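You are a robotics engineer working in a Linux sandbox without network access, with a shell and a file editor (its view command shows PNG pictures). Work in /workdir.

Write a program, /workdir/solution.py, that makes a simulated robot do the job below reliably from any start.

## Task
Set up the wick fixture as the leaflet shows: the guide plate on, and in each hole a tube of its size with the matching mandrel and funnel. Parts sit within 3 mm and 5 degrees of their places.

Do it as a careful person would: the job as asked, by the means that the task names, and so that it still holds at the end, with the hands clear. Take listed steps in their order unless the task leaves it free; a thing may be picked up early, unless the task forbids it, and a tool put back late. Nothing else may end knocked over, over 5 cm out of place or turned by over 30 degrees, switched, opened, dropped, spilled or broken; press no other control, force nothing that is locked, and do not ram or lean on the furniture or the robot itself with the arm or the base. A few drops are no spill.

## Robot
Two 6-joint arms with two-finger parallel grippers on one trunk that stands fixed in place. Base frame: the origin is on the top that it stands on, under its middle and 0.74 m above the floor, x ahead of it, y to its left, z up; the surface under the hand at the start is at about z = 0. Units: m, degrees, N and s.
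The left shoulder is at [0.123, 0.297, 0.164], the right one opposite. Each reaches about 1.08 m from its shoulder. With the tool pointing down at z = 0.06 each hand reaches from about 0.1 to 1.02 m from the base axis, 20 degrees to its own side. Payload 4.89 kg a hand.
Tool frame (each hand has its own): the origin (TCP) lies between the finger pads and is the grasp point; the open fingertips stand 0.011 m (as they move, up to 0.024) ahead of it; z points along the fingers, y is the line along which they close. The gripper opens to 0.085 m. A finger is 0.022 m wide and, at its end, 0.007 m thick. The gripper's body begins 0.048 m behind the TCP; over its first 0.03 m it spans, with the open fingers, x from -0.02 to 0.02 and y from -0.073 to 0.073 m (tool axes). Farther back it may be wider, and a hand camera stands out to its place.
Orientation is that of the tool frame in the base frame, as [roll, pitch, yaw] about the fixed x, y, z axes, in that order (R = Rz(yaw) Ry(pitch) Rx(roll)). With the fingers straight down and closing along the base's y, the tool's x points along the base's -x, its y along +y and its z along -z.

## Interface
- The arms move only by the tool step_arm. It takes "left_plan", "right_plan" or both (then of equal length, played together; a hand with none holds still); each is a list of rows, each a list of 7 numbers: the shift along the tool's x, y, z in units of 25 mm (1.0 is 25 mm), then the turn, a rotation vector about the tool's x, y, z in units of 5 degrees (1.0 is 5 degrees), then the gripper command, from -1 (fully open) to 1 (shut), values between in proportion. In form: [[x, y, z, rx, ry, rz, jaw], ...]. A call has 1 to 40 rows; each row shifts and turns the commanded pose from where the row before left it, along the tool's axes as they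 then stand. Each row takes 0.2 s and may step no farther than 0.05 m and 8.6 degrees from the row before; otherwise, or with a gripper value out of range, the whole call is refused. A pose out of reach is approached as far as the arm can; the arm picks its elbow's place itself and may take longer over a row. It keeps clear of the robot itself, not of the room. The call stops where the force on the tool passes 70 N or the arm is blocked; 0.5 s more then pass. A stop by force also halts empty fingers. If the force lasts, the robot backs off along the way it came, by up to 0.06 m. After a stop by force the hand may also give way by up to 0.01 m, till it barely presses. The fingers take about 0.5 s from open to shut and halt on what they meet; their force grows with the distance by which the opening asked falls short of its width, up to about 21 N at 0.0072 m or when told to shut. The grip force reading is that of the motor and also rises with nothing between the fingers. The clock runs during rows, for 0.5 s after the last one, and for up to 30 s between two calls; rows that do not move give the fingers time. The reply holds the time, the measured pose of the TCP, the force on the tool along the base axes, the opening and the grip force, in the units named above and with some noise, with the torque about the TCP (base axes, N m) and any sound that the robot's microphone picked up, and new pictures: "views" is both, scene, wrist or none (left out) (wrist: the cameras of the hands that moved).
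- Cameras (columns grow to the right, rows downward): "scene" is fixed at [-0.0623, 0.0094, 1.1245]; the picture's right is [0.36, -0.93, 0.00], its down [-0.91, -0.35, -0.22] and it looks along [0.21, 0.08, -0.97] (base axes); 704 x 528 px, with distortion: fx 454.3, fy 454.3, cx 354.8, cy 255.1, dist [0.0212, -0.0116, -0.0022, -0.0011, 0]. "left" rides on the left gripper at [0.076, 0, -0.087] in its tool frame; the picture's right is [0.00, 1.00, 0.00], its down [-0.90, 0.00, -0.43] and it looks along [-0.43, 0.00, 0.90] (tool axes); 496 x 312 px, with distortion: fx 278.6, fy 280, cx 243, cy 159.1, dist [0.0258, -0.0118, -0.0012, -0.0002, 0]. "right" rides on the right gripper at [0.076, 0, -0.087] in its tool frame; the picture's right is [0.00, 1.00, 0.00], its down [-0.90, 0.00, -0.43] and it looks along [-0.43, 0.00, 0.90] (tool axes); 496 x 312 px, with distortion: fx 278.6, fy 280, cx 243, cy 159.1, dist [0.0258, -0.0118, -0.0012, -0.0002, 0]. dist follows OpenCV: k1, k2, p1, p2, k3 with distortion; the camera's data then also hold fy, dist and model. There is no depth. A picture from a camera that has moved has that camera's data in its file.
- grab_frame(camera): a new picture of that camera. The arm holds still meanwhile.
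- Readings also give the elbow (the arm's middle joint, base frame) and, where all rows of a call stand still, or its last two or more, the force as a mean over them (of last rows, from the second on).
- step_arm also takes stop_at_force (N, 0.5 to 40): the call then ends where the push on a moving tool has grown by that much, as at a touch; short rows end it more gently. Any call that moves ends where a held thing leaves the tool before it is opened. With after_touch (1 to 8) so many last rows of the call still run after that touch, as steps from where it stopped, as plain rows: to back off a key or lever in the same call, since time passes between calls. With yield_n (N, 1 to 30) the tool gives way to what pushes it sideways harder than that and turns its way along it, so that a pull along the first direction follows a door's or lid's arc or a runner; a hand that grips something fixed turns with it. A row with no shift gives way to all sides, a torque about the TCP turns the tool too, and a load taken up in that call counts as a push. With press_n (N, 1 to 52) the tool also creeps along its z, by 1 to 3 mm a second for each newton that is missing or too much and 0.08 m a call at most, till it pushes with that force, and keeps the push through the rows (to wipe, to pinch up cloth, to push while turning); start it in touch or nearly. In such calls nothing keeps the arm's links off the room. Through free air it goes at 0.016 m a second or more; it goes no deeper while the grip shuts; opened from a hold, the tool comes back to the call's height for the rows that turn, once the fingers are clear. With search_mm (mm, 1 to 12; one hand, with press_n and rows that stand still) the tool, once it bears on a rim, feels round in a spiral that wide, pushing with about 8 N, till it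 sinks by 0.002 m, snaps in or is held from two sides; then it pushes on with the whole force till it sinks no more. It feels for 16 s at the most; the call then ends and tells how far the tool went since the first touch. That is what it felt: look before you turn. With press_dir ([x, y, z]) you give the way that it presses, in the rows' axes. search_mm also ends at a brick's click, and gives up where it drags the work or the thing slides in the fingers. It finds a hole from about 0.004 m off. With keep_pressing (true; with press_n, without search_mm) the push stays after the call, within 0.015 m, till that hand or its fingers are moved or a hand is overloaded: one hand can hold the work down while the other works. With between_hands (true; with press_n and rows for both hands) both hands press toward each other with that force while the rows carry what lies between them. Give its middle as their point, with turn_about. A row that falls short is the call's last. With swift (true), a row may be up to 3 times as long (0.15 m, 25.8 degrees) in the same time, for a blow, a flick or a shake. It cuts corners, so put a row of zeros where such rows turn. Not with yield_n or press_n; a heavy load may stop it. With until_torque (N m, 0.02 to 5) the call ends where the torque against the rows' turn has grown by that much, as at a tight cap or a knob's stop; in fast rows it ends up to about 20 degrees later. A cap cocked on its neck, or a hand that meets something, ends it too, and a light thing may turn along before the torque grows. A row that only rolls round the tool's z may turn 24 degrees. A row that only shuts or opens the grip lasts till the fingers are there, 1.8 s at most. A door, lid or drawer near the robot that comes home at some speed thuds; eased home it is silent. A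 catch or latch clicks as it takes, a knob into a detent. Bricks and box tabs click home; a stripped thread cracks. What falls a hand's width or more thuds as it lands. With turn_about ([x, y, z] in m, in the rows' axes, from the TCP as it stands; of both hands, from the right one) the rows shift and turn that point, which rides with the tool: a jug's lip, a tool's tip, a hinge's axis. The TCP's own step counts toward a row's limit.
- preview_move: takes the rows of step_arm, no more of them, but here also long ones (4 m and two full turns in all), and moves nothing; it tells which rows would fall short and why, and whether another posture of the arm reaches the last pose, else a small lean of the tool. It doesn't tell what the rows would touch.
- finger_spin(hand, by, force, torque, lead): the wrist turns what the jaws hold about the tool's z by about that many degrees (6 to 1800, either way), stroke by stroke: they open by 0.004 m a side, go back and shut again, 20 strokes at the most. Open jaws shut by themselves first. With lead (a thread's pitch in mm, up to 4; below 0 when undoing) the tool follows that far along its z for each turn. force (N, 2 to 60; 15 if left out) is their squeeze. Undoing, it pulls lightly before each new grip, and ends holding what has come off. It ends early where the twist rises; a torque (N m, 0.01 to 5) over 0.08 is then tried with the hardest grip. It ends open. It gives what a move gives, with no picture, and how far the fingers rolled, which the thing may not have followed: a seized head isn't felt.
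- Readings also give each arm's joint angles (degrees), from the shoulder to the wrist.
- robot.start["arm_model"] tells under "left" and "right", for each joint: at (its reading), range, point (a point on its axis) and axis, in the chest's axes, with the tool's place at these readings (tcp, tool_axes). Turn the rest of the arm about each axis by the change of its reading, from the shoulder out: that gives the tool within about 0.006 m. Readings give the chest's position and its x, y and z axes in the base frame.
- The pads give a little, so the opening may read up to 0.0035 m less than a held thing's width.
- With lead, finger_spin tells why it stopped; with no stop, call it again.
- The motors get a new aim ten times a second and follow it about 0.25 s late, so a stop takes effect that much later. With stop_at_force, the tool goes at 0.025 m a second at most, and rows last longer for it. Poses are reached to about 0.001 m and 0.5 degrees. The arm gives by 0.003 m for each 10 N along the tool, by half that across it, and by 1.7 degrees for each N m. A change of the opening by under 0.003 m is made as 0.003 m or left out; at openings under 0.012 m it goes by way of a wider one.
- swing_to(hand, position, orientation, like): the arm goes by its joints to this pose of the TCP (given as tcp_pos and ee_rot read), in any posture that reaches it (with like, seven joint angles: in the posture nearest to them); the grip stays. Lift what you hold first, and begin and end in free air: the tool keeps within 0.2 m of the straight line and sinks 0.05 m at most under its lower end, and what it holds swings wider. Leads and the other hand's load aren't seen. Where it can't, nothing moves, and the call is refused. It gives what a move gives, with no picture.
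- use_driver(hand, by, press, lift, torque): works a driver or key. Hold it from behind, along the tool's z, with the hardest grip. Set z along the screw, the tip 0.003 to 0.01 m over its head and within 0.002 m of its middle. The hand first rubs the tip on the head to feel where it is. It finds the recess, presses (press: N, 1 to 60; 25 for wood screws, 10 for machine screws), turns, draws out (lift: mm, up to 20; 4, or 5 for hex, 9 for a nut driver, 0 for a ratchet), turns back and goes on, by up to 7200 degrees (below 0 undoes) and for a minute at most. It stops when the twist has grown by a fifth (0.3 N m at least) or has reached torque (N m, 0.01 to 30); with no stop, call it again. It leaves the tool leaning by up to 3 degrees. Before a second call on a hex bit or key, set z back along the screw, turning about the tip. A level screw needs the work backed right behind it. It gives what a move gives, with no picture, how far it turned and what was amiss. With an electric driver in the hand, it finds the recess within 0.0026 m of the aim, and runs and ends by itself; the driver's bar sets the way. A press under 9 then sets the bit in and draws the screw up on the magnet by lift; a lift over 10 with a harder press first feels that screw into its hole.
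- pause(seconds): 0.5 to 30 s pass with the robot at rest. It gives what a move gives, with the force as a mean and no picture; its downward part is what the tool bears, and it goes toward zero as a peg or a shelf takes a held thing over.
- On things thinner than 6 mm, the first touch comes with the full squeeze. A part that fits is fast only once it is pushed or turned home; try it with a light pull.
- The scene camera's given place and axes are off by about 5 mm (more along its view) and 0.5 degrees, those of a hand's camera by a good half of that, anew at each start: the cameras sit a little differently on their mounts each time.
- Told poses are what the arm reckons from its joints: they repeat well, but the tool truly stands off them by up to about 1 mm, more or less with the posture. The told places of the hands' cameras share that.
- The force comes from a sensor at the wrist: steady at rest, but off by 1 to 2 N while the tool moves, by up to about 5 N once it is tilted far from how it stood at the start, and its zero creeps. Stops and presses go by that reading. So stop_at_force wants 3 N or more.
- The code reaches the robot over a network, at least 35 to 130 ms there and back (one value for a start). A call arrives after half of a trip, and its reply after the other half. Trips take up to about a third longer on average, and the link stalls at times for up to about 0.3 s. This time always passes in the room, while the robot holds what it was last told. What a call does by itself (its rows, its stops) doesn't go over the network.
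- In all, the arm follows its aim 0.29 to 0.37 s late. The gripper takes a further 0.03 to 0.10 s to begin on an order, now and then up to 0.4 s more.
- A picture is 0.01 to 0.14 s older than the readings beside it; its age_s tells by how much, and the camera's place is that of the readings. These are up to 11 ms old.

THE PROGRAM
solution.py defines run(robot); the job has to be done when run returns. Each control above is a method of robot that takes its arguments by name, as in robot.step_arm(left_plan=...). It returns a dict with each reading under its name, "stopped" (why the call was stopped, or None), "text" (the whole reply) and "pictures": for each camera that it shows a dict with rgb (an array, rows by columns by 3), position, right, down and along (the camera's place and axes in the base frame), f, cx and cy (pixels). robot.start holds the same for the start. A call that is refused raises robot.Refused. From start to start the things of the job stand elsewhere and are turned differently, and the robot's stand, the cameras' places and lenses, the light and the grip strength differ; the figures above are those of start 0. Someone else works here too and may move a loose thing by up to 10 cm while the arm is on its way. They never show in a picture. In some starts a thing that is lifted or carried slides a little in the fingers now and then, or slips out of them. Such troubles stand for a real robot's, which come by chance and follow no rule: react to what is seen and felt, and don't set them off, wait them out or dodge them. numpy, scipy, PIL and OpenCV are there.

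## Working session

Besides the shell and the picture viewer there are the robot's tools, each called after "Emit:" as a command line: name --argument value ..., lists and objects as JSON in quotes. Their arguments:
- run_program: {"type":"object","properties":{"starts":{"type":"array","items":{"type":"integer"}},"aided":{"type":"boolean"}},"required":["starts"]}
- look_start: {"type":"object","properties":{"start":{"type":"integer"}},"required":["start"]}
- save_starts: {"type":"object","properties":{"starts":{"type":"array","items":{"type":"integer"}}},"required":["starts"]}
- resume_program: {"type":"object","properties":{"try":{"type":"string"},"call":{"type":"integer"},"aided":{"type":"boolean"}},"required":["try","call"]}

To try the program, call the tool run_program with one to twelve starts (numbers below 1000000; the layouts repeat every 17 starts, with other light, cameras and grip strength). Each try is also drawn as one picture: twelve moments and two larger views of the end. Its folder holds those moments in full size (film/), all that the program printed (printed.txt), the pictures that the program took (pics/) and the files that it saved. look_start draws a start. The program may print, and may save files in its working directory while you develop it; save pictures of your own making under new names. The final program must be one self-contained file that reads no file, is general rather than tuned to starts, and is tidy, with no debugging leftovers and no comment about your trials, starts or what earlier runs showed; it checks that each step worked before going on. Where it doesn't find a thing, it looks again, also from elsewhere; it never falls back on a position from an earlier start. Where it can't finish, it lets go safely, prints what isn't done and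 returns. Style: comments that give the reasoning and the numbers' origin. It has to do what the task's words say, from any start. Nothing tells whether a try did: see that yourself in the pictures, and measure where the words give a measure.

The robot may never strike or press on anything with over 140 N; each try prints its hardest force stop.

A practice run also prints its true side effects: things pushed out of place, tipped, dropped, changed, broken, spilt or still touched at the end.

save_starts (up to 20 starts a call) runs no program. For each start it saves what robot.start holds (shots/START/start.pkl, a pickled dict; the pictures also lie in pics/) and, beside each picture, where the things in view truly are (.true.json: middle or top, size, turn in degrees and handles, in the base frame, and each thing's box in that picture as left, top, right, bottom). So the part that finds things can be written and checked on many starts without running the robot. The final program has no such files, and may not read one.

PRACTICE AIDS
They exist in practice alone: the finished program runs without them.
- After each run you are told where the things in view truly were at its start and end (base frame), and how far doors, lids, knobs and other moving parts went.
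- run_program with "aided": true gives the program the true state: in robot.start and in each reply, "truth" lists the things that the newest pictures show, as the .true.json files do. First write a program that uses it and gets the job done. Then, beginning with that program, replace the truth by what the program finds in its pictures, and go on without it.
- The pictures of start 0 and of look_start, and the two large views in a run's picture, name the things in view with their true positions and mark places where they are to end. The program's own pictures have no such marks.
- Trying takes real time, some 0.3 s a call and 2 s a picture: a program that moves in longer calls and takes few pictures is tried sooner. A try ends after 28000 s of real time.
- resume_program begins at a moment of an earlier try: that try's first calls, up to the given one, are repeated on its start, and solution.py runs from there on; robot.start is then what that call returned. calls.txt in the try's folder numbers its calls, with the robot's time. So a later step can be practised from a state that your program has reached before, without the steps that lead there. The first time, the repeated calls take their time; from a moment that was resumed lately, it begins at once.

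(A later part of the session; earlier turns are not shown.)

Emit:
run_program --starts '[83,84,85,86,87,88,89,90,91,92,93,94]' --aided false

```text
start 83: the program ran to its end; ended at 617 s after 447 calls; force stops 0; side effects: none; picture: runs/041_start83/film.png
truly, at the start (base frame, m): guide plate middle [0.154, 0.123, 0.005], turned 127.0 degrees; wide copper tube middle [0.35, 0.272, 0.06], turned -90.0 degrees; thick mandrel middle [0.35, -0.243, 0.068], turned -90.0 degrees; wide funnel middle [0.405, -0.13, 0.016], turned 103.0 degrees; narrow copper tube middle [0.35, 0.317, 0.06], turned -90.0 degrees; thin mandrel middle [0.35, -0.334, 0.068], turned -90.0 degrees; narrow funnel middle [0.353, -0.453, 0.016], turned -115.0 degrees; narrow copper tube middle [0.35, 0.182, 0.06], turned -90.0 degrees; thin mandrel middle [0.351, -0.378, 0.068], turned -90.0 degrees; narrow funnel middle [0.279, -0.247, 0.016], turned 145.0 degrees; wide copper tube middle [0.35, 0.227, 0.06], turned -90.0 degrees; thick mandrel middle [0.35, -0.288, 0.068], turned -90.0 degrees; wide funnel middle [0.153, -0.105, 0.016], turned 61.0 degrees; wick leaflet middle [0.541, -0.039, 0.133], turned -89.0 degrees
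truly, at the end (base frame, m): guide plate middle [0.29, -0.03, 0.067], turned 90.0 degrees; wide copper tube middle [0.29, 0.037, 0.063], turned -45.0 degrees; thick mandrel middle [0.29, 0.037, 0.082], turned -95.0 degrees; wide funnel middle [0.29, 0.038, 0.124], turned 27.0 degrees; narrow copper tube middle [0.29, -0.007, 0.063], turned -135.0 degrees; thin mandrel middle [0.29, -0.008, 0.083], turned -105.0 degrees; narrow funnel middle [0.289, -0.052, 0.124], turned -47.0 degrees; narrow copper tube middle [0.29, -0.052, 0.063], turned -135.0 degrees; thin mandrel middle [0.289, -0.053, 0.083], turned -105.0 degrees; narrow funnel middle [0.29, -0.008, 0.124], turned 85.0 degrees; wide copper tube middle [0.29, -0.097, 0.063], turned 0.0 degrees; thick mandrel middle [0.289, -0.097, 0.082], turned -90.0 degrees; wide funnel middle [0.289, -0.098, 0.124], turned 16.0 degrees
The fixture is set up.

start 84: the program ran to its end; ended at 699 s after 466 calls; force stops 0; side effects: none; picture: runs/041_start84/film.png
truly, at the start (base frame, m): guide plate middle [0.072, 0.177, 0.005], turned 168.0 degrees; wide copper tube middle [0.35, 0.322, 0.06], turned -90.0 degrees; thick mandrel middle [0.35, -0.193, 0.068], turned -90.0 degrees; wide funnel middle [0.363, -0.054, 0.016], turned -49.0 degrees; narrow copper tube middle [0.35, 0.367, 0.06], turned -90.0 degrees; thin mandrel middle [0.35, -0.284, 0.068], turned -90.0 degrees; narrow funnel middle [0.191, 0.065, 0.016], turned -173.0 degrees; narrow copper tube middle [0.35, 0.232, 0.06], turned -90.0 degrees; thin mandrel middle [0.351, -0.328, 0.068], turned -90.0 degrees; narrow funnel middle [0.281, -0.317, 0.016], turned -80.0 degrees; wide copper tube middle [0.35, 0.277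, 0.06], turned -90.0 degrees; thick mandrel middle [0.35, -0.238, 0.068], turned -90.0 degrees; wide funnel middle [0.114, 0.008, 0.016], turned 85.0 degrees; wick leaflet middle [0.52, 0.084, 0.133], turned -94.0 degrees; starter kit leaflet middle [0.851, -0.5, 0.133], turned 90.0 degrees
truly, at the end (base frame, m): guide plate middle [0.29, 0.02, 0.067], turned 90.0 degrees; wide copper tube middle [0.29, 0.087, 0.063], turned -45.0 degrees; thick mandrel middle [0.29, 0.087, 0.082], turned -90.0 degrees; wide funnel middle [0.29, 0.087, 0.124], turned -123.0 degrees; narrow copper tube middle [0.29, 0.042, 0.063], turned -135.0 degrees; thin mandrel middle [0.289, 0.042, 0.083], turned -120.0 degrees; narrow funnel middle [0.29, -0.003, 0.124], turned 126.0 degrees; narrow copper tube middle [0.29, -0.003, 0.063], turned -135.0 degrees; thin mandrel middle [0.289, -0.003, 0.083], turned -120.0 degrees; narrow funnel middle [0.29, 0.042, 0.124], turned -140.0 degrees; wide copper tube middle [0.29, -0.048, 0.063], turned 0.0 degrees; thick mandrel middle [0.289, -0.048, 0.082], turned -120.0 degrees; wide funnel middle [0.29, -0.047, 0.124], turned 40.0 degrees
The fixture is set up.

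start 85: the program ran to its end; ended at 658 s after 452 calls; force stops 0; side effects: none; picture: runs/041_start85/film.png
truly, at the start (base frame, m): guide plate middle [0.229, 0.441, 0.005], turned 104.0 degrees; wide copper tube middle [0.4, 0.472, 0.06], turned -90.0 degrees; thick mandrel middle [0.4, -0.043, 0.068], turned -90.0 degrees; wide funnel middle [0.26, 0.162, 0.016], turned 50.0 degrees; narrow copper tube middle [0.4, 0.517, 0.06], turned -90.0 degrees; thin mandrel middle [0.4, -0.134, 0.068], turned -90.0 degrees; narrow funnel middle [0.247, 0.22, 0.016], turned 139.0 degrees; narrow copper tube middle [0.4, 0.382, 0.06], turned -90.0 degrees; thin mandrel middle [0.401, -0.179, 0.068], turned -90.0 degrees; narrow funnel middle [0.091, -0.213, 0.016], turned 26.0 degrees; wide copper tube middle [0.4, 0.427, 0.06], turned -90.0 degrees; thick mandrel middle [0.4, -0.088, 0.068], turned -90.0 degrees; wide funnel middle [0.326, -0.076, 0.016], turned 112.0 degrees; wick leaflet middle [0.567, 0.169, 0.133], turned -83.0 degrees
truly, at the end (base frame, m): guide plate middle [0.34, 0.17, 0.067], turned -90.0 degrees; wide copper tube middle [0.34, 0.238, 0.063], turned -45.0 degrees; thick mandrel middle [0.339, 0.238, 0.082], turned -90.0 degrees; wide funnel middle [0.34, 0.102, 0.124], turned 21.0 degrees; narrow copper tube middle [0.34, 0.193, 0.063], turned -150.0 degrees; thin mandrel middle [0.34, 0.193, 0.083], turned -120.0 degrees; narrow funnel middle [0.339, 0.193, 0.124], turned 83.0 degrees; narrow copper tube middle [0.34, 0.148, 0.063], turned -135.0 degrees; thin mandrel middle [0.339, 0.147, 0.083], turned -120.0 degrees; narrow funnel middle [0.34, 0.147, 0.124], turned 132.0 degrees; wide copper tube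 middle [0.34, 0.103, 0.063], turned -89.0 degrees; thick mandrel middle [0.341, 0.102, 0.082], turned -119.0 degrees; wide funnel middle [0.339, 0.238, 0.124], turned 155.0 degrees; wick leaflet middle [0.567, 0.169, 0.133], turned -83.0 degrees
The fixture is set up.

start 86: the program ran to its end; ended at 912 s after 632 calls; force stops 0; side effects: none; picture: runs/041_start86/film.png
truly, at the start (base frame, m): guide plate middle [0.173, 0.247, 0.005], turned 133.0 degrees; wide copper tube middle [0.4, 0.272, 0.06], turned -90.0 degrees; thick mandrel middle [0.4, -0.243, 0.068], turned -90.0 degrees; wide funnel middle [0.256, 0.042, 0.016], turned 47.0 degrees; narrow copper tube middle [0.4, 0.317, 0.06], turned -90.0 degrees; thin mandrel middle [0.4, -0.334, 0.068], turned -90.0 degrees; narrow funnel middle [0.204, -0.263, 0.016], turned -136.0 degrees; narrow copper tube middle [0.4, 0.182, 0.06], turned -90.0 degrees; thin mandrel middle [0.401, -0.379, 0.068], turned -90.0 degrees; narrow funnel middle [0.321, -0.408, 0.016], turned 20.0 degrees; wide copper tube middle [0.4, 0.227, 0.06], turned -90.0 degrees; thick mandrel middle [0.4, -0.288, 0.068], turned -90.0 degrees; wide funnel middle [0.579, -0.28, 0.016], turned -96.0 degrees; wick leaflet middle [0.573, 0.029, 0.133], turned -86.0 degrees; starter kit leaflet middle [0.901, -0.55, 0.133], turned 90.0 degrees
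truly, at the end (base frame, m): guide plate middle [0.34, -0.03, 0.067], turned 90.0 degrees; wide copper tube middle [0.34, 0.037, 0.063], turned -135.0 degrees; thick mandrel middle [0.34, 0.037, 0.083], turned -95.0 degrees; wide funnel middle [0.339, -0.098, 0.124], turned 27.0 degrees; narrow copper tube middle [0.34, -0.007, 0.063], turned -44.0 degrees; thin mandrel middle [0.34, -0.008, 0.083], turned -103.0 degrees; narrow funnel middle [0.34, -0.007, 0.124], turned -87.0 degrees; narrow copper tube middle [0.34, -0.053, 0.063], turned -129.0 degrees; thin mandrel middle [0.339, -0.053, 0.083], turned -78.0 degrees; narrow funnel middle [0.339, -0.053, 0.124], turned 86.0 degrees; wide copper tube middle [0.34, -0.098, 0.063], turned -180.0 degrees; thick mandrel middle [0.339, -0.098, 0.083], turned -90.0 degrees; wide funnel middle [0.34, 0.038, 0.124], turned 155.0 degrees
narrow mandrel: the narrow mandrel has slipped out
wide funnel: stopped in row 5 (right hand): the held thing left the tool; the commanded pose is now the measured one
wide funnel: the wide funnel is not where it was
The fixture is set up.

start 87: the program ran to its end; ended at 658 s after 453 calls; force stops 0; side effects: none; picture: runs/041_start87/film.png
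truly, at the start (base frame, m): guide plate middle [0.084, 0.185, 0.005], turned 77.0 degrees; wide copper tube middle [0.3, 0.323, 0.06], turned -90.0 degrees; thick mandrel middle [0.3, -0.192, 0.068], turned -90.0 degrees; narrow copper tube middle [0.3, 0.367, 0.06], turned -90.0 degrees; thin mandrel middle [0.3, -0.284, 0.068], turned -90.0 degrees; narrow funnel middle [0.07, -0.048, 0.016], turned 49.0 degrees; narrow copper tube middle [0.3, 0.232, 0.06], turned -90.0 degrees; thin mandrel middle [0.301, -0.328, 0.068], turned -90.0 degrees; narrow funnel middle [0.441, -0.255, 0.016], turned 2.0 degrees; wide copper tube middle [0.3, 0.278, 0.06], turned -90.0 degrees; thick mandrel middle [0.3, -0.237, 0.068], turned -90.0 degrees; wide funnel middle [0.362, 0.09, 0.016], turned -138.0 degrees; wick leaflet middle [0.494, 0.02, 0.133], turned -90.0 degrees; starter kit leaflet middle [0.801, -0.5, 0.133], turned 90.0 degrees
truly, at the end (base frame, m): guide plate middle [0.24, 0.02, 0.067], turned -90.0 degrees; wide copper tube middle [0.24, 0.088, 0.063], turned -45.0 degrees; thick mandrel middle [0.241, 0.087, 0.083], turned -86.0 degrees; wide funnel middle [0.24, -0.047, 0.124], turned -20.0 degrees; narrow copper tube middle [0.24, 0.043, 0.063], turned -135.0 degrees; thin mandrel middle [0.241, 0.043, 0.083], turned -120.0 degrees; narrow funnel middle [0.24, -0.003, 0.124], turned -131.0 degrees; narrow copper tube middle [0.24, -0.002, 0.063], turned -134.0 degrees; thin mandrel middle [0.24, -0.002, 0.083], turned -120.0 degrees; narrow funnel middle [0.241, 0.043, 0.124], turned -102.0 degrees; wide copper tube middle [0.24, -0.047, 0.063], turned -165.0 degrees; thick mandrel middle [0.24, -0.047, 0.082], turned -120.0 degrees; wide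 funnel middle [0.24, 0.087, 0.124], turned 176.0 degrees
The fixture is set up.

start 88: the program ran to its end; ended at 730 s after 520 calls; force stops 0; side effects: none; picture: runs/041_start88/film.png
truly, at the start (base frame, m): guide plate middle [0.053, 0.216, 0.005], turned 62.0 degrees; wide copper tube middle [0.35, 0.222, 0.06], turned -90.0 degrees; thick mandrel middle [0.35, -0.293, 0.068], turned -90.0 degrees; wide funnel middle [0.382, -0.162, 0.016], turned -44.0 degrees; narrow copper tube middle [0.35, 0.267, 0.06], turned -90.0 degrees; thin mandrel middle [0.35, -0.384, 0.068], turned -90.0 degrees; narrow copper tube middle [0.35, 0.132, 0.06], turned -90.0 degrees; thin mandrel middle [0.351, -0.428, 0.068], turned -90.0 degrees; narrow funnel middle [0.04, -0.181, 0.016], turned -19.0 degrees; wide copper tube middle [0.35, 0.177, 0.06], turned -90.0 degrees; thick mandrel middle [0.35, -0.338, 0.068], turned -90.0 degrees; wide funnel middle [0.159, -0.06, 0.016], turned 175.0 degrees; wick leaflet middle [0.533, 0.01, 0.133], turned -90.0 degrees
truly, at the end (base frame, m): guide plate middle [0.29, -0.08, 0.067], turned 90.0 degrees; wide copper tube middle [0.29, -0.013, 0.063], turned -45.0 degrees; thick mandrel middle [0.289, -0.012, 0.083], turned -90.0 degrees; wide funnel middle [0.29, -0.013, 0.124], turned -118.0 degrees; narrow copper tube middle [0.29, -0.058, 0.063], turned -45.0 degrees; thin mandrel middle [0.29, -0.058, 0.083], turned -127.0 degrees; narrow funnel middle [0.289, -0.103, 0.124], turned 12.0 degrees; narrow copper tube middle [0.29, -0.102, 0.063], turned -135.0 degrees; thin mandrel middle [0.289, -0.102, 0.083], turned -120.0 degrees; narrow funnel middle [0.29, -0.058, 0.124], turned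 41.0 degrees; wide copper tube middle [0.29, -0.147, 0.063], turned 0.0 degrees; thick mandrel middle [0.29, -0.147, 0.083], turned -53.0 degrees; wide funnel middle [0.29, -0.147, 0.124], turned 79.0 degrees
wide funnel: stopped in row 11 (right hand): the held thing left the tool; the commanded pose is now the measured one
The fixture is set up.

start 89: the program ran to its end; ended at 841 s after 596 calls; force stops 0; side effects: none; picture: runs/041_start89/film.png
truly, at the start (base frame, m): guide plate middle [0.209, 0.321, 0.005], turned -83.0 degrees; wide copper tube middle [0.35, 0.373, 0.06], turned -90.0 degrees; thick mandrel middle [0.35, -0.142, 0.068], turned -90.0 degrees; wide funnel middle [0.264, -0.258, 0.016], turned -156.0 degrees; narrow copper tube middle [0.35, 0.417, 0.06], turned -90.0 degrees; thin mandrel middle [0.35, -0.234, 0.068], turned -90.0 degrees; narrow funnel middle [0.103, 0.117, 0.016], turned 60.0 degrees; narrow copper tube middle [0.35, 0.282, 0.06], turned -90.0 degrees; thin mandrel middle [0.351, -0.278, 0.068], turned -90.0 degrees; narrow funnel middle [0.31, -0.362, 0.016], turned 70.0 degrees; wide copper tube middle [0.35, 0.328, 0.06], turned -90.0 degrees; thick mandrel middle [0.35, -0.187, 0.068], turned -90.0 degrees; wide funnel middle [0.215, 0.013, 0.016], turned 120.0 degrees; wick leaflet middle [0.518, 0.079, 0.133], turned -95.0 degrees; starter kit leaflet middle [0.851, -0.45, 0.133], turned 90.0 degrees
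truly, at the end (base frame, m): guide plate middle [0.29, 0.07, 0.067], turned -90.0 degrees; wide copper tube middle [0.29, 0.138, 0.063], turned -45.0 degrees; thick mandrel middle [0.289, 0.138, 0.082], turned -91.0 degrees; wide funnel middle [0.29, 0.138, 0.124], turned 41.0 degrees; narrow copper tube middle [0.29, 0.092, 0.063], turned -45.0 degrees; thin mandrel middle [0.291, 0.091, 0.083], turned -60.0 degrees; narrow funnel middle [0.291, 0.047, 0.124], turned 120.0 degrees; narrow copper tube middle [0.29, 0.047, 0.063], turned -135.0 degrees; thin mandrel middle [0.291, 0.047, 0.083], turned -59.0 degrees; narrow funnel middle [0.29, 0.092, 0.124], turned 131.0 degrees; wide copper tube middle [0.29, 0.002, 0.063], turned -89.0 degrees; thick mandrel middle [0.29, 0.002, 0.082], turned -60.0 degrees; wide funnel middle [0.29, 0.002, 0.124], turned 72.0 degrees
wide funnel: the wide funnel has moved
wide funnel: the wide funnel has slipped out
The fixture is set up.

start 90: the program ran to its end; ended at 669 s after 463 calls; force stops 0; side effects: none; picture: runs/041_start90/film.png
truly, at the start (base frame, m): guide plate middle [0.49, 0.275, 0.005], turned 67.0 degrees; wide copper tube middle [0.4, 0.223, 0.06], turned -90.0 degrees; thick mandrel middle [0.4, -0.292, 0.068], turned -90.0 degrees; wide funnel middle [0.515, -0.441, 0.016], turned 10.0 degrees; narrow copper tube middle [0.4, 0.267, 0.06], turned -90.0 degrees; thin mandrel middle [0.4, -0.384, 0.068], turned -90.0 degrees; narrow copper tube middle [0.4, 0.132, 0.06], turned -90.0 degrees; thin mandrel middle [0.401, -0.428, 0.068], turned -90.0 degrees; narrow funnel middle [0.303, -0.309, 0.016], turned 162.0 degrees; wide copper tube middle [0.4, 0.178,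 0.06], turned -90.0 degrees; thick mandrel middle [0.4, -0.337, 0.068], turned -90.0 degrees; wide funnel middle [0.41, 0.014, 0.016], turned 40.0 degrees; wick leaflet middle [0.576, -0.099, 0.133], turned -86.0 degrees
truly, at the end (base frame, m): guide plate middle [0.34, -0.08, 0.067], turned 90.0 degrees; wide copper tube middle [0.34, -0.012, 0.063], turned -135.0 degrees; thick mandrel middle [0.339, -0.013, 0.083], turned -90.0 degrees; wide funnel middle [0.34, -0.148, 0.124], turned 53.0 degrees; narrow copper tube middle [0.34, -0.058, 0.063], turned -135.0 degrees; thin mandrel middle [0.341, -0.059, 0.082], turned -75.0 degrees; narrow funnel middle [0.339, -0.103, 0.124], turned -45.0 degrees; narrow copper tube middle [0.34, -0.103, 0.063], turned -135.0 degrees; thin mandrel middle [0.339, -0.103, 0.083], turned -76.0 degrees; narrow funnel middle [0.34, -0.059, 0.124], turned -138.0 degrees; wide copper tube middle [0.34, -0.148, 0.063], turned -90.0 degrees; thick mandrel middle [0.34, -0.148, 0.083], turned -75.0 degrees; wide funnel middle [0.34, -0.013, 0.124], turned 100.0 degrees
The fixture is set up.

start 91: the program ran to its end; ended at 748 s after 524 calls; force stops 0; side effects: none; picture: runs/041_start91/film.png
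truly, at the start (base frame, m): guide plate middle [0.188, 0.098, 0.005], turned -97.0 degrees; wide copper tube middle [0.35, 0.273, 0.06], turned -90.0 degrees; thick mandrel middle [0.35, -0.242, 0.068], turned -90.0 degrees; wide funnel middle [0.127, -0.104, 0.016], turned -38.0 degrees; narrow copper tube middle [0.35, 0.317, 0.06], turned -90.0 degrees; thin mandrel middle [0.35, -0.334, 0.068], turned -90.0 degrees; narrow funnel middle [0.196, -0.096, 0.016], turned -33.0 degrees; narrow copper tube middle [0.35, 0.182, 0.06], turned -90.0 degrees; thin mandrel middle [0.351, -0.378, 0.068], turned -90.0 degrees; narrow funnel middle [0.249, -0.223, 0.016], turned -24.0 degrees; wide copper tube middle [0.35, 0.228, 0.06], turned -90.0 degrees; thick mandrel middle [0.35, -0.287, 0.068], turned -90.0 degrees; wide funnel middle [0.106, 0.009, 0.016], turned -107.0 degrees; wick leaflet middle [0.503, -0.071, 0.133], turned -96.0 degrees; starter kit leaflet middle [0.851, -0.55, 0.133], turned 90.0 degrees
truly, at the end (base frame, m): guide plate middle [0.29, -0.03, 0.067], turned 90.0 degrees; wide copper tube middle [0.29, 0.038, 0.063], turned -45.0 degrees; thick mandrel middle [0.289, 0.039, 0.082], turned -90.0 degrees; wide funnel middle [0.29, 0.038, 0.124], turned 8.0 degrees; narrow copper tube middle [0.29, -0.007, 0.063], turned -40.0 degrees; thin mandrel middle [0.29, -0.007, 0.083], turned -45.0 degrees; narrow funnel middle [0.291, -0.007, 0.124], turned 26.0 degrees; narrow copper tube middle [0.29, -0.052, 0.063], turned -135.0 degrees; thin mandrel middle [0.29, -0.051, 0.083], turned -120.0 degrees; narrow funnel middle [0.29, -0.052, 0.124], turned 36.0 degrees; wide copper tube middle [0.29, -0.097, 0.063], turned -84.0 degrees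; thick mandrel middle [0.29, -0.097, 0.082], turned -44.0 degrees; wide funnel middle [0.29, -0.097, 0.124], turned -138.0 degrees
narrow funnel: the narrow funnel has moved
The fixture is set up.

start 92: the program ran to its end; ended at 649 s after 462 calls; force stops 0; side effects: none; picture: runs/041_start92/film.png
truly, at the start (base frame, m): guide plate middle [0.142, 0.224, 0.005], turned 165.0 degrees; wide copper tube middle [0.4, 0.322, 0.06], turned -90.0 degrees; thick mandrel middle [0.4, -0.193, 0.068], turned -90.0 degrees; wide funnel middle [0.319, -0.234, 0.016], turned -177.0 degrees; narrow copper tube middle [0.4, 0.367, 0.06], turned -90.0 degrees; thin mandrel middle [0.4, -0.284, 0.068], turned -90.0 degrees; narrow funnel middle [0.401, -0.009, 0.016], turned 65.0 degrees; narrow copper tube middle [0.4, 0.232, 0.06], turned -90.0 degrees; thin mandrel middle [0.401, -0.329, 0.068], turned -90.0 degrees; narrow funnel middle [0.416, -0.443, 0.016], turned 32.0 degrees; wide copper tube middle [0.4, 0.277, 0.06], turned -90.0 degrees; thick mandrel middle [0.4, -0.238, 0.068], turned -90.0 degrees; wide funnel middle [0.108, -0.04, 0.016], turned -141.0 degrees; wick leaflet middle [0.55, 0.129, 0.133], turned -87.0 degrees
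truly, at the end (base frame, m): guide plate middle [0.341, 0.02, 0.067], turned -90.0 degrees; wide copper tube middle [0.34, 0.088, 0.063], turned -45.0 degrees; thick mandrel middle [0.34, 0.088, 0.082], turned -90.0 degrees; wide funnel middle [0.34, 0.088, 0.124], turned -134.0 degrees; narrow copper tube middle [0.34, 0.043, 0.063], turned -45.0 degrees; thin mandrel middle [0.341, 0.043, 0.083], turned -120.0 degrees; narrow funnel middle [0.34, 0.043, 0.124], turned 4.0 degrees; narrow copper tube middle [0.34, -0.003, 0.063], turned -135.0 degrees; thin mandrel middle [0.34, -0.002, 0.083], turned -120.0 degrees; narrow funnel middle [0.34, -0.003, 0.124], turned 94.0 degrees; wide copper tube middle [0.34, -0.047, 0.063], turned 0.0 degrees; thick mandrel middle [0.34, -0.047, 0.082], turned -120.0 degrees; wide funnel middle [0.34, -0.047, 0.124], turned -97.0 degrees
The fixture is set up.

start 93: the program ran to its end; ended at 692 s after 474 calls; force stops 0; side effects: none; picture: runs/041_start93/film.png
truly, at the start (base frame, m): guide plate middle [0.141, 0.161, 0.005], turned 91.0 degrees; wide copper tube middle [0.4, 0.272, 0.06], turned -90.0 degrees; thick mandrel middle [0.4, -0.243, 0.068], turned -90.0 degrees; wide funnel middle [0.414, -0.11, 0.016], turned -82.0 degrees; narrow copper tube middle [0.4, 0.317, 0.06], turned -90.0 degrees; thin mandrel middle [0.4, -0.334, 0.068], turned -90.0 degrees; narrow funnel middle [0.285, 0.163, 0.016], turned 98.0 degrees; narrow copper tube middle [0.4, 0.182, 0.06], turned -90.0 degrees; thin mandrel middle [0.401, -0.379, 0.068], turned -90.0 degrees; narrow funnel middle [0.243, -0.067, 0.016], turned -57.0 degrees; wide copper tube middle [0.4, 0.227, 0.06], turned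 -90.0 degrees; thick mandrel middle [0.4, -0.288, 0.068], turned -90.0 degrees; wide funnel middle [0.417, 0.029, 0.016], turned 84.0 degrees; wick leaflet middle [0.574, -0.082, 0.133], turned -96.0 degrees
truly, at the end (base frame, m): guide plate middle [0.34, -0.03, 0.067], turned -90.0 degrees; wide copper tube middle [0.34, 0.037, 0.063], turned -135.0 degrees; thick mandrel middle [0.339, 0.037, 0.083], turned -90.0 degrees; wide funnel middle [0.341, -0.098, 0.124], turned -154.0 degrees; narrow copper tube middle [0.34, -0.007, 0.063], turned -135.0 degrees; thin mandrel middle [0.34, -0.007, 0.083], turned -60.0 degrees; narrow funnel middle [0.341, -0.053, 0.124], turned 158.0 degrees; narrow copper tube middle [0.34, -0.053, 0.063], turned -45.0 degrees; thin mandrel middle [0.34, -0.052, 0.083], turned -119.0 degrees; narrow funnel middle [0.34, -0.007, 0.124], turned 3.0 degrees; wide copper tube middle [0.34, -0.098, 0.063], turned -90.0 degrees; thick mandrel middle [0.341, -0.098, 0.082], turned -60.0 degrees; wide funnel middle [0.34, 0.037, 0.124], turned 174.0 degrees
The fixture is set up.

start 94: the program ran to its end; ended at 710 s after 461 calls; force stops 0; side effects: none; picture: runs/041_start94/film.png
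truly, at the start (base frame, m): guide plate middle [0.05, 0.255, 0.005], turned -40.0 degrees; wide copper tube middle [0.25, 0.323, 0.06], turned -90.0 degrees; thick mandrel middle [0.25, -0.192, 0.068], turned -90.0 degrees; wide funnel middle [0.069, -0.139, 0.016], turned 156.0 degrees; narrow copper tube middle [0.25, 0.367, 0.06], turned -90.0 degrees; thin mandrel middle [0.25, -0.284, 0.068], turned -90.0 degrees; narrow funnel middle [0.105, -0.039, 0.016], turned -125.0 degrees; narrow copper tube middle [0.25, 0.232, 0.06], turned -90.0 degrees; thin mandrel middle [0.251, -0.328, 0.068], turned -90.0 degrees; narrow funnel middle [0.323, -0.234, 0.016], turned -92.0 degrees; wide copper tube middle [0.25, 0.278, 0.06], turned -90.0 degrees; thick mandrel middle [0.25, -0.237, 0.068], turned -90.0 degrees; wide funnel middle [0.132, -0.151, 0.016], turned 161.0 degrees; wick leaflet middle [0.407, 0.117, 0.133], turned -91.0 degrees; starter kit leaflet middle [0.751, -0.5, 0.133], turned 90.0 degrees
truly, at the end (base frame, m): guide plate middle [0.19, 0.02, 0.067], turned -90.0 degrees; wide copper tube middle [0.19, 0.088, 0.063], turned -45.0 degrees; thick mandrel middle [0.191, 0.088, 0.082], turned -90.0 degrees; wide funnel middle [0.19, -0.047, 0.124], turned 111.0 degrees; narrow copper tube middle [0.19, 0.042, 0.063], turned 75.0 degrees; thin mandrel middle [0.191, 0.043, 0.083], turned -60.0 degrees; narrow funnel middle [0.19, -0.002, 0.124], turned -19.0 degrees; narrow copper tube middle [0.19, -0.002, 0.063], turned -49.0 degrees; thin mandrel middle [0.19, -0.003, 0.083], turned -119.0 degrees; narrow funnel middle [0.19, 0.043, 0.124], turned -153.0 degrees; wide copper tube middle [0.19, -0.047, 0.063], turned -90.0 degrees;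 thick mandrel middle [0.191, -0.047, 0.082], turned -105.0 degrees; wide funnel middle [0.19, 0.088, 0.124], turned 115.0 degrees; starter kit leaflet middle [0.751, -0.5, 0.133], turned 90.0 degrees
The fixture is set up.
```

```bash
cd /workdir && md5sum solution.py tmp/final_041.py && wc -l solution.py && ls runs | tail -15
```

```text
7374488dc1e3e31123c806c429e5b316  solution.py
7374488dc1e3e31123c806c429e5b316  tmp/final_041.py
1961 solution.py
040_start73
040_start77
040_start82
041_start83
041_start84
041_start85
041_start86
041_start87
041_start88
041_start89
041_start90
041_start91
041_start92
041_start93
041_start94
```

Emit:
run_program --starts '[95,96,97,98,99]'

```text
start 95: the program ran to its end; ended at 773 s after 522 calls; force stops 0; side effects: none; picture: runs/042_start95/film.png
truly, at the start (base frame, m): guide plate middle [0.333, 0.568, 0.005], turned -177.0 degrees; wide copper tube middle [0.4, 0.422, 0.06], turned -90.0 degrees; thick mandrel middle [0.4, -0.093, 0.068], turned -90.0 degrees; wide funnel middle [0.085, -0.038, 0.016], turned -29.0 degrees; narrow copper tube middle [0.4, 0.467, 0.06], turned -90.0 degrees; thin mandrel middle [0.4, -0.184, 0.068], turned -90.0 degrees; narrow funnel middle [0.418, 0.037, 0.016], turned 112.0 degrees; narrow copper tube middle [0.4, 0.332, 0.06], turned -90.0 degrees; thin mandrel middle [0.401, -0.229, 0.068], turned -90.0 degrees; narrow funnel middle [0.556, -0.138, 0.016], turned 37.0 degrees; wide copper tube middle [0.4, 0.377, 0.06], turned -90.0 degrees; thick mandrel middle [0.4, -0.138, 0.068], turned -90.0 degrees; wide funnel middle [0.221, 0.186, 0.016], turned 86.0 degrees; wick leaflet middle [0.579, 0.107, 0.133], turned -90.0 degrees
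truly, at the end (base frame, m): guide plate middle [0.34, 0.12, 0.067], turned 90.0 degrees; wide copper tube middle [0.34, 0.188, 0.063], turned -45.0 degrees; thick mandrel middle [0.339, 0.188, 0.082], turned -90.0 degrees; wide funnel middle [0.34, 0.052, 0.124], turned -44.0 degrees; narrow copper tube middle [0.34, 0.143, 0.063], turned -45.0 degrees; thin mandrel middle [0.34, 0.144, 0.083], turned -135.0 degrees; narrow funnel middle [0.34, 0.143, 0.124], turned 22.0 degrees; narrow copper tube middle [0.34, 0.097, 0.063], turned -135.0 degrees; thin mandrel middle [0.341, 0.097, 0.083], turned -135.0 degrees; narrow funnel middle [0.34, 0.097, 0.124], turned -83.0 degrees; thick mandrel middle [0.34, 0.052, 0.083], turned -135.0 degrees; wide funnel middle [0.339, 0.188, 0.124], turned 37.0 degrees
plate: stopped in row 1 (left hand): the held thing left the tool; the commanded pose is now the measured one
plate: stopped in row 4 (left hand): the held thing left the tool; the commanded pose is now the measured one
The fixture is set up.

start 96: the program ran to its end; ended at 687 s after 463 calls; force stops 0; side effects: none; picture: runs/042_start96/film.png
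truly, at the start (base frame, m): guide plate middle [0.111, 0.217, 0.005], turned 155.0 degrees; wide copper tube middle [0.35, 0.372, 0.06], turned -90.0 degrees; thick mandrel middle [0.35, -0.143, 0.068], turned -90.0 degrees; wide funnel middle [0.059, -0.067, 0.016], turned -110.0 degrees; narrow copper tube middle [0.35, 0.417, 0.06], turned -90.0 degrees; thin mandrel middle [0.35, -0.234, 0.068], turned -90.0 degrees; narrow funnel middle [0.238, -0.296, 0.016], turned 120.0 degrees; narrow copper tube middle [0.35, 0.282, 0.06], turned -90.0 degrees; thin mandrel middle [0.351, -0.278, 0.068], turned -90.0 degrees; narrow funnel middle [0.316, -0.371, 0.016], turned 6.0 degrees; wide copper tube middle [0.35, 0.327, 0.06], turned -90.0 degrees; thick mandrel middle [0.35, -0.188, 0.068], turned -90.0 degrees; wide funnel middle [0.358, -0.062, 0.016], turned -165.0 degrees
truly, at the end (base frame, m): guide plate middle [0.29, 0.07, 0.067], turned -90.0 degrees; wide copper tube middle [0.29, 0.138, 0.063], turned -45.0 degrees; thick mandrel middle [0.29, 0.138, 0.082], turned -90.0 degrees; wide funnel middle [0.29, 0.003, 0.124], turned -85.0 degrees; narrow copper tube middle [0.29, 0.093, 0.063], turned -135.0 degrees; thin mandrel middle [0.289, 0.093, 0.083], turned -60.0 degrees; narrow funnel middle [0.29, 0.093, 0.124], turned 60.0 degrees; narrow copper tube middle [0.29, 0.048, 0.063], turned -135.0 degrees; thin mandrel middle [0.29, 0.048, 0.083], turned -120.0 degrees; narrow funnel middle [0.29, 0.048, 0.124], turned -54.0 degrees; wide copper tube middle [0.29, 0.002, 0.063], turned 15.0 degrees; thick mandrel middle [0.29, 0.003, 0.083], turned -105.0 degrees; wide funnel middle [0.29, 0.138, 0.124], turned 151.0 degrees
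The fixture is set up.

start 97: the program ran to its end; ended at 75 s after 72 calls; force stops 0; side effects: none; picture: runs/042_start97/film.png
truly, at the start (base frame, m): guide plate middle [0.13, 0.183, 0.005], turned -124.0 degrees; wide copper tube middle [0.35, 0.222, 0.06], turned -90.0 degrees; thick mandrel middle [0.35, -0.293, 0.068], turned -90.0 degrees; wide funnel middle [0.167, -0.167, 0.016], turned 126.0 degrees; narrow copper tube middle [0.35, 0.267, 0.06], turned -90.0 degrees; thin mandrel middle [0.35, -0.384, 0.068], turned -90.0 degrees; narrow funnel middle [0.234, -0.12, 0.016], turned 82.0 degrees; narrow copper tube middle [0.35, 0.132, 0.06], turned -90.0 degrees; narrow funnel middle [0.371, -0.207, 0.016], turned 164.0 degrees; wide copper tube middle [0.35, 0.177, 0.06], turned -90.0 degrees; thick mandrel middle [0.35, -0.338, 0.068], turned -90.0 degrees; wide funnel middle [0.158, -0.038, 0.016], turned -138.0 degrees; wick leaflet middle [0.544, -0.08, 0.133], turned -90.0 degrees; starter kit leaflet middle [0.851, -0.6, 0.133], turned 90.0 degrees
truly, at the end (base frame, m): guide plate middle [0.13, 0.183, 0.005], turned -124.0 degrees; wide copper tube middle [0.35, 0.222, 0.06], turned -90.0 degrees; thick mandrel middle [0.35, -0.293, 0.068], turned -90.0 degrees; wide funnel middle [0.167, -0.167, 0.016], turned 126.0 degrees; narrow copper tube middle [0.35, 0.267, 0.06], turned -90.0 degrees; thin mandrel middle [0.35, -0.384, 0.068], turned -90.0 degrees; narrow funnel middle [0.234, -0.12, 0.016], turned 82.0 degrees; narrow copper tube middle [0.35, 0.132, 0.06], turned -90.0 degrees; thin mandrel middle [0.351, -0.428, 0.068], turned -90.0 degrees; narrow funnel middle [0.371, -0.207, 0.016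], turned 164.0 degrees; wide copper tube middle [0.35, 0.177, 0.06], turned -90.0 degrees; thick mandrel middle [0.35, -0.338, 0.068], turned -90.0 degrees; wide funnel middle [0.158, -0.038, 0.016], turned -138.0 degrees
Stopped: the fixture was not found
Not in place: all parts

start 98: the program ran to its end; ended at 651 s after 453 calls; force stops 0; side effects: none; picture: runs/042_start98/film.png
truly, at the start (base frame, m): guide plate middle [0.193, 0.368, 0.005], turned -72.0 degrees; wide copper tube middle [0.4, 0.372, 0.06], turned -90.0 degrees; thick mandrel middle [0.4, -0.143, 0.068], turned -90.0 degrees; wide funnel middle [0.291, -0.171, 0.016], turned 137.0 degrees; narrow copper tube middle [0.4, 0.417, 0.06], turned -90.0 degrees; thin mandrel middle [0.4, -0.234, 0.068], turned -90.0 degrees; narrow funnel middle [0.304, -0.282, 0.016], turned 140.0 degrees; narrow copper tube middle [0.4, 0.282, 0.06], turned -90.0 degrees; thin mandrel middle [0.401, -0.279, 0.068], turned -90.0 degrees; narrow funnel middle [0.228, -0.098, 0.016], turned 175.0 degrees; wide copper tube middle [0.4, 0.327, 0.06], turned -90.0 degrees; thick mandrel middle [0.4, -0.188, 0.068], turned -90.0 degrees; wide funnel middle [0.267, 0.056, 0.016], turned 45.0 degrees; wick leaflet middle [0.57, 0.052, 0.133], turned -84.0 degrees
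truly, at the end (base frame, m): guide plate middle [0.34, 0.07, 0.067], turned -90.0 degrees; wide copper tube middle [0.34, 0.137, 0.063], turned -45.0 degrees; thick mandrel middle [0.34, 0.137, 0.082], turned -84.0 degrees; wide funnel middle [0.34, 0.003, 0.124], turned 94.0 degrees; narrow copper tube middle [0.341, 0.093, 0.063], turned -45.0 degrees; thin mandrel middle [0.341, 0.094, 0.083], turned -60.0 degrees; narrow funnel middle [0.341, 0.093, 0.124], turned 84.0 degrees; narrow copper tube middle [0.34, 0.048, 0.063], turned -135.0 degrees; thin mandrel middle [0.34, 0.049, 0.083], turned -60.0 degrees; narrow funnel middle [0.34, 0.048, 0.124], turned 119.0 degrees; wide copper tube middle [0.34, 0.003, 0.063], turned -90.0 degrees; thick mandrel middle [0.341, 0.003, 0.083], turned -60.0 degrees; wide funnel middle [0.34, 0.137, 0.124], turned -1.0 degrees
The fixture is set up.

start 99: the program ran to its end; ended at 671 s after 471 calls; force stops 0; side effects: none; picture: runs/042_start99/film.png
truly, at the start (base frame, m): guide plate middle [0.198, 0.422, 0.005], turned -122.0 degrees; wide copper tube middle [0.35, 0.372, 0.06], turned -90.0 degrees; thick mandrel middle [0.35, -0.143, 0.068], turned -90.0 degrees; wide funnel middle [0.272, -0.162, 0.016], turned 19.0 degrees; narrow copper tube middle [0.35, 0.417, 0.06], turned -90.0 degrees; thin mandrel middle [0.35, -0.234, 0.068], turned -90.0 degrees; narrow funnel middle [0.128, -0.263, 0.016], turned 169.0 degrees; narrow copper tube middle [0.35, 0.282, 0.06], turned -90.0 degrees; thin mandrel middle [0.351, -0.278, 0.068], turned -90.0 degrees; narrow funnel middle [0.19, -0.231, 0.016], turned -153.0 degrees; wide copper tube middle [0.35, 0.327, 0.06], turned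 -90.0 degrees; thick mandrel middle [0.35, -0.188, 0.068], turned -90.0 degrees; wide funnel middle [0.137, 0.087, 0.016], turned 119.0 degrees; wick leaflet middle [0.54, 0.017, 0.133], turned -90.0 degrees
truly, at the end (base frame, m): guide plate middle [0.29, 0.07, 0.067], turned 90.0 degrees; wide copper tube middle [0.29, 0.137, 0.063], turned -45.0 degrees; thick mandrel middle [0.29, 0.138, 0.083], turned -90.0 degrees; wide funnel middle [0.29, 0.138, 0.124], turned -25.0 degrees; narrow copper tube middle [0.29, 0.093, 0.063], turned -30.0 degrees; thin mandrel middle [0.29, 0.093, 0.083], turned -120.0 degrees; narrow funnel middle [0.29, 0.048, 0.124], turned -131.0 degrees; narrow copper tube middle [0.29, 0.048, 0.063], turned -135.0 degrees; thin mandrel middle [0.29, 0.048, 0.083], turned -120.0 degrees; narrow funnel middle [0.29, 0.093, 0.124], turned 149.0 degrees; wide copper tube middle [0.29, 0.003, 0.063], turned -90.0 degrees; thick mandrel middle [0.289, 0.003, 0.082], turned -120.0 degrees; wide funnel middle [0.289, 0.003, 0.124], turned 164.0 degrees
The fixture is set up.
```

View /workdir/runs/042_start97/film.png

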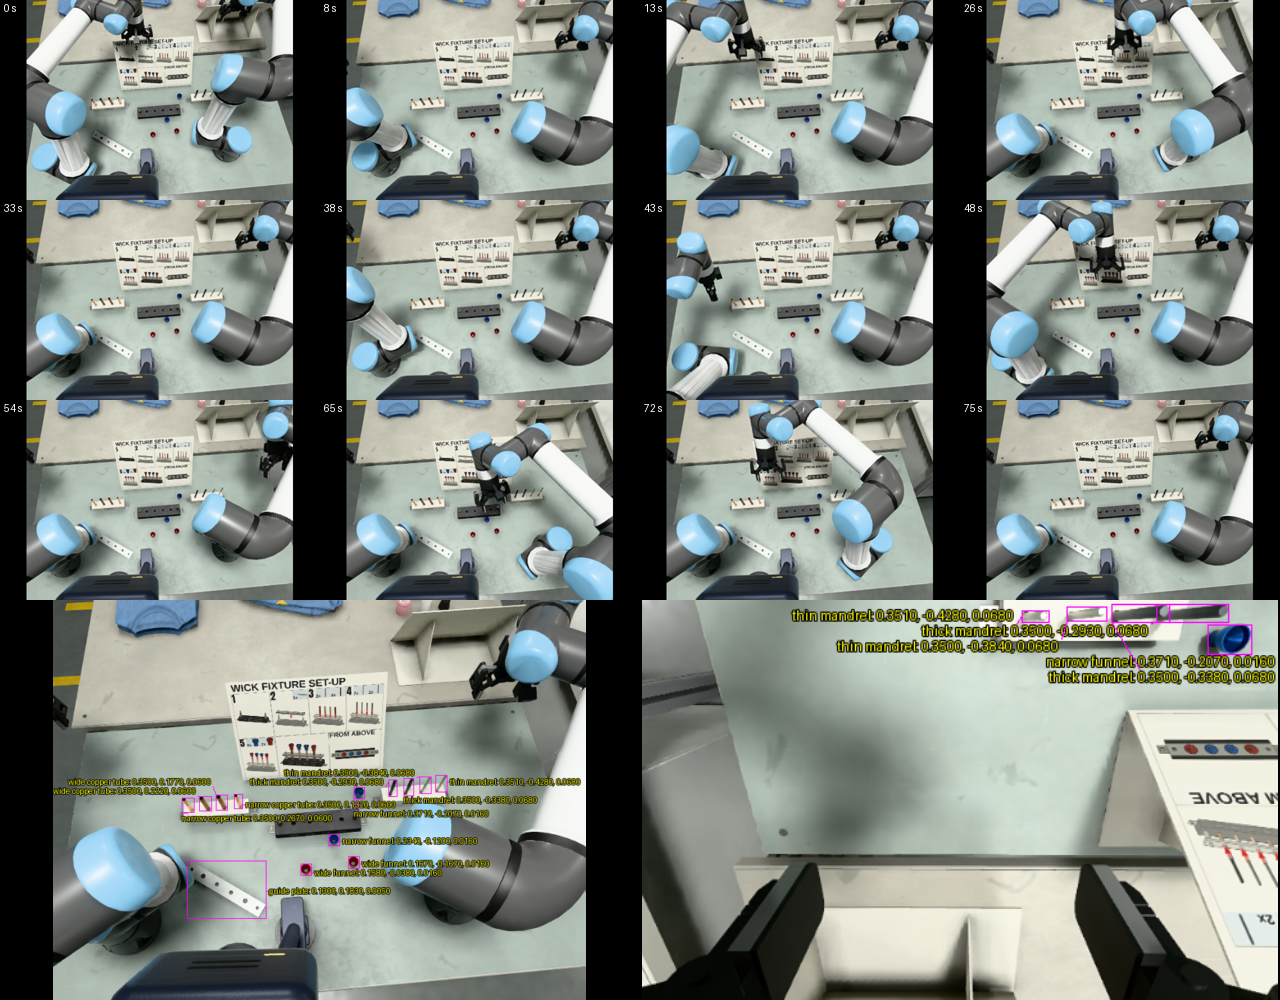

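```bash
cd /workdir && ls runs/042_start97 runs/042_start97/pics | head -80; cat runs/042_start97/printed.txt; ls dev; cat dev/build.sh
```

```text
runs/042_start97:
calls.txt
film
film.png
pics
printed.txt
solution.py

runs/042_start97/pics:
000_left.json
000_left.png
000_right.json
000_right.png
000_scene.json
000_scene.png
008_left.json
008_left.png
011_left.json
011_left.png
014_left.json
014_left.png
018_left.json
018_left.png
024_right.json
024_right.png
027_right.json
027_right.png
031_right.json
031_right.png
034_right.json
034_right.png
040_left.json
040_left.png
043_left.json
043_left.png
047_left.json
047_left.png
051_left.json
051_left.png
054_left.json
054_left.png
058_left.json
058_left.png
064_right.json
064_right.png
067_right.json
067_right.png
070_right.json
070_right.png
074_right.json
074_right.png
078_right.json
078_right.png
081_right.json
081_right.png
Stopped: the fixture was not found
Not in place: all parts
base.py
build.sh
dead.py
devlog.py
draw.py
drops.py
ex1.py
ex2.py
ex3.py
ex4.py
ex5.py
ex6.py
ex7.py
ex8.py
feas.py
fitcol.py
fitcol2.py
geo.py
layouts.py
lg.py
mont.py
old_p6_job.py.txt
old_p6_v1.txt
old_p7_v1.txt
old_p7_v2.txt
old_p7_v3.txt
p1_model.py
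p2_vision.py
p3_hand.py
p4_search.py
p5_place.py
p6_sight.py
p7_job.py
rec.py
rp.py
slips.py
sm.py
t1.py
t10.py
t11.py
t12.py
t13.py
t14.py
t15.py
t16.py
t17.py
t18.py
t19.py
t2.py
t20.py
t21.py
t21b.py
t22.py
t23.py
t24.py
t25.py
t26.py
t27.py
t28.py
t3.py
t4.py
t5.py
t6.py
t7.py
t8.py
t9.py
#!/bin/bash
# build.sh dev ['{"max":3,"tube":0.3}'] | final
cd /workdir/dev
if [ "$1" = final ]; then cat p[0-9]_*.py | grep -v '#D$' > ../solution.py; else cat p[0-9]_*.py devlog.py | sed "s/^INJECT = None #INJ/INJECT = ${2:-None}/" | sed "s/^RESUME = None #RES/RESUME = ${3:-None}/" > ../solution.py; fi
python -m py_compile ../solution.py && wc -l ../solution.py; rm -rf ../__pycache__
```

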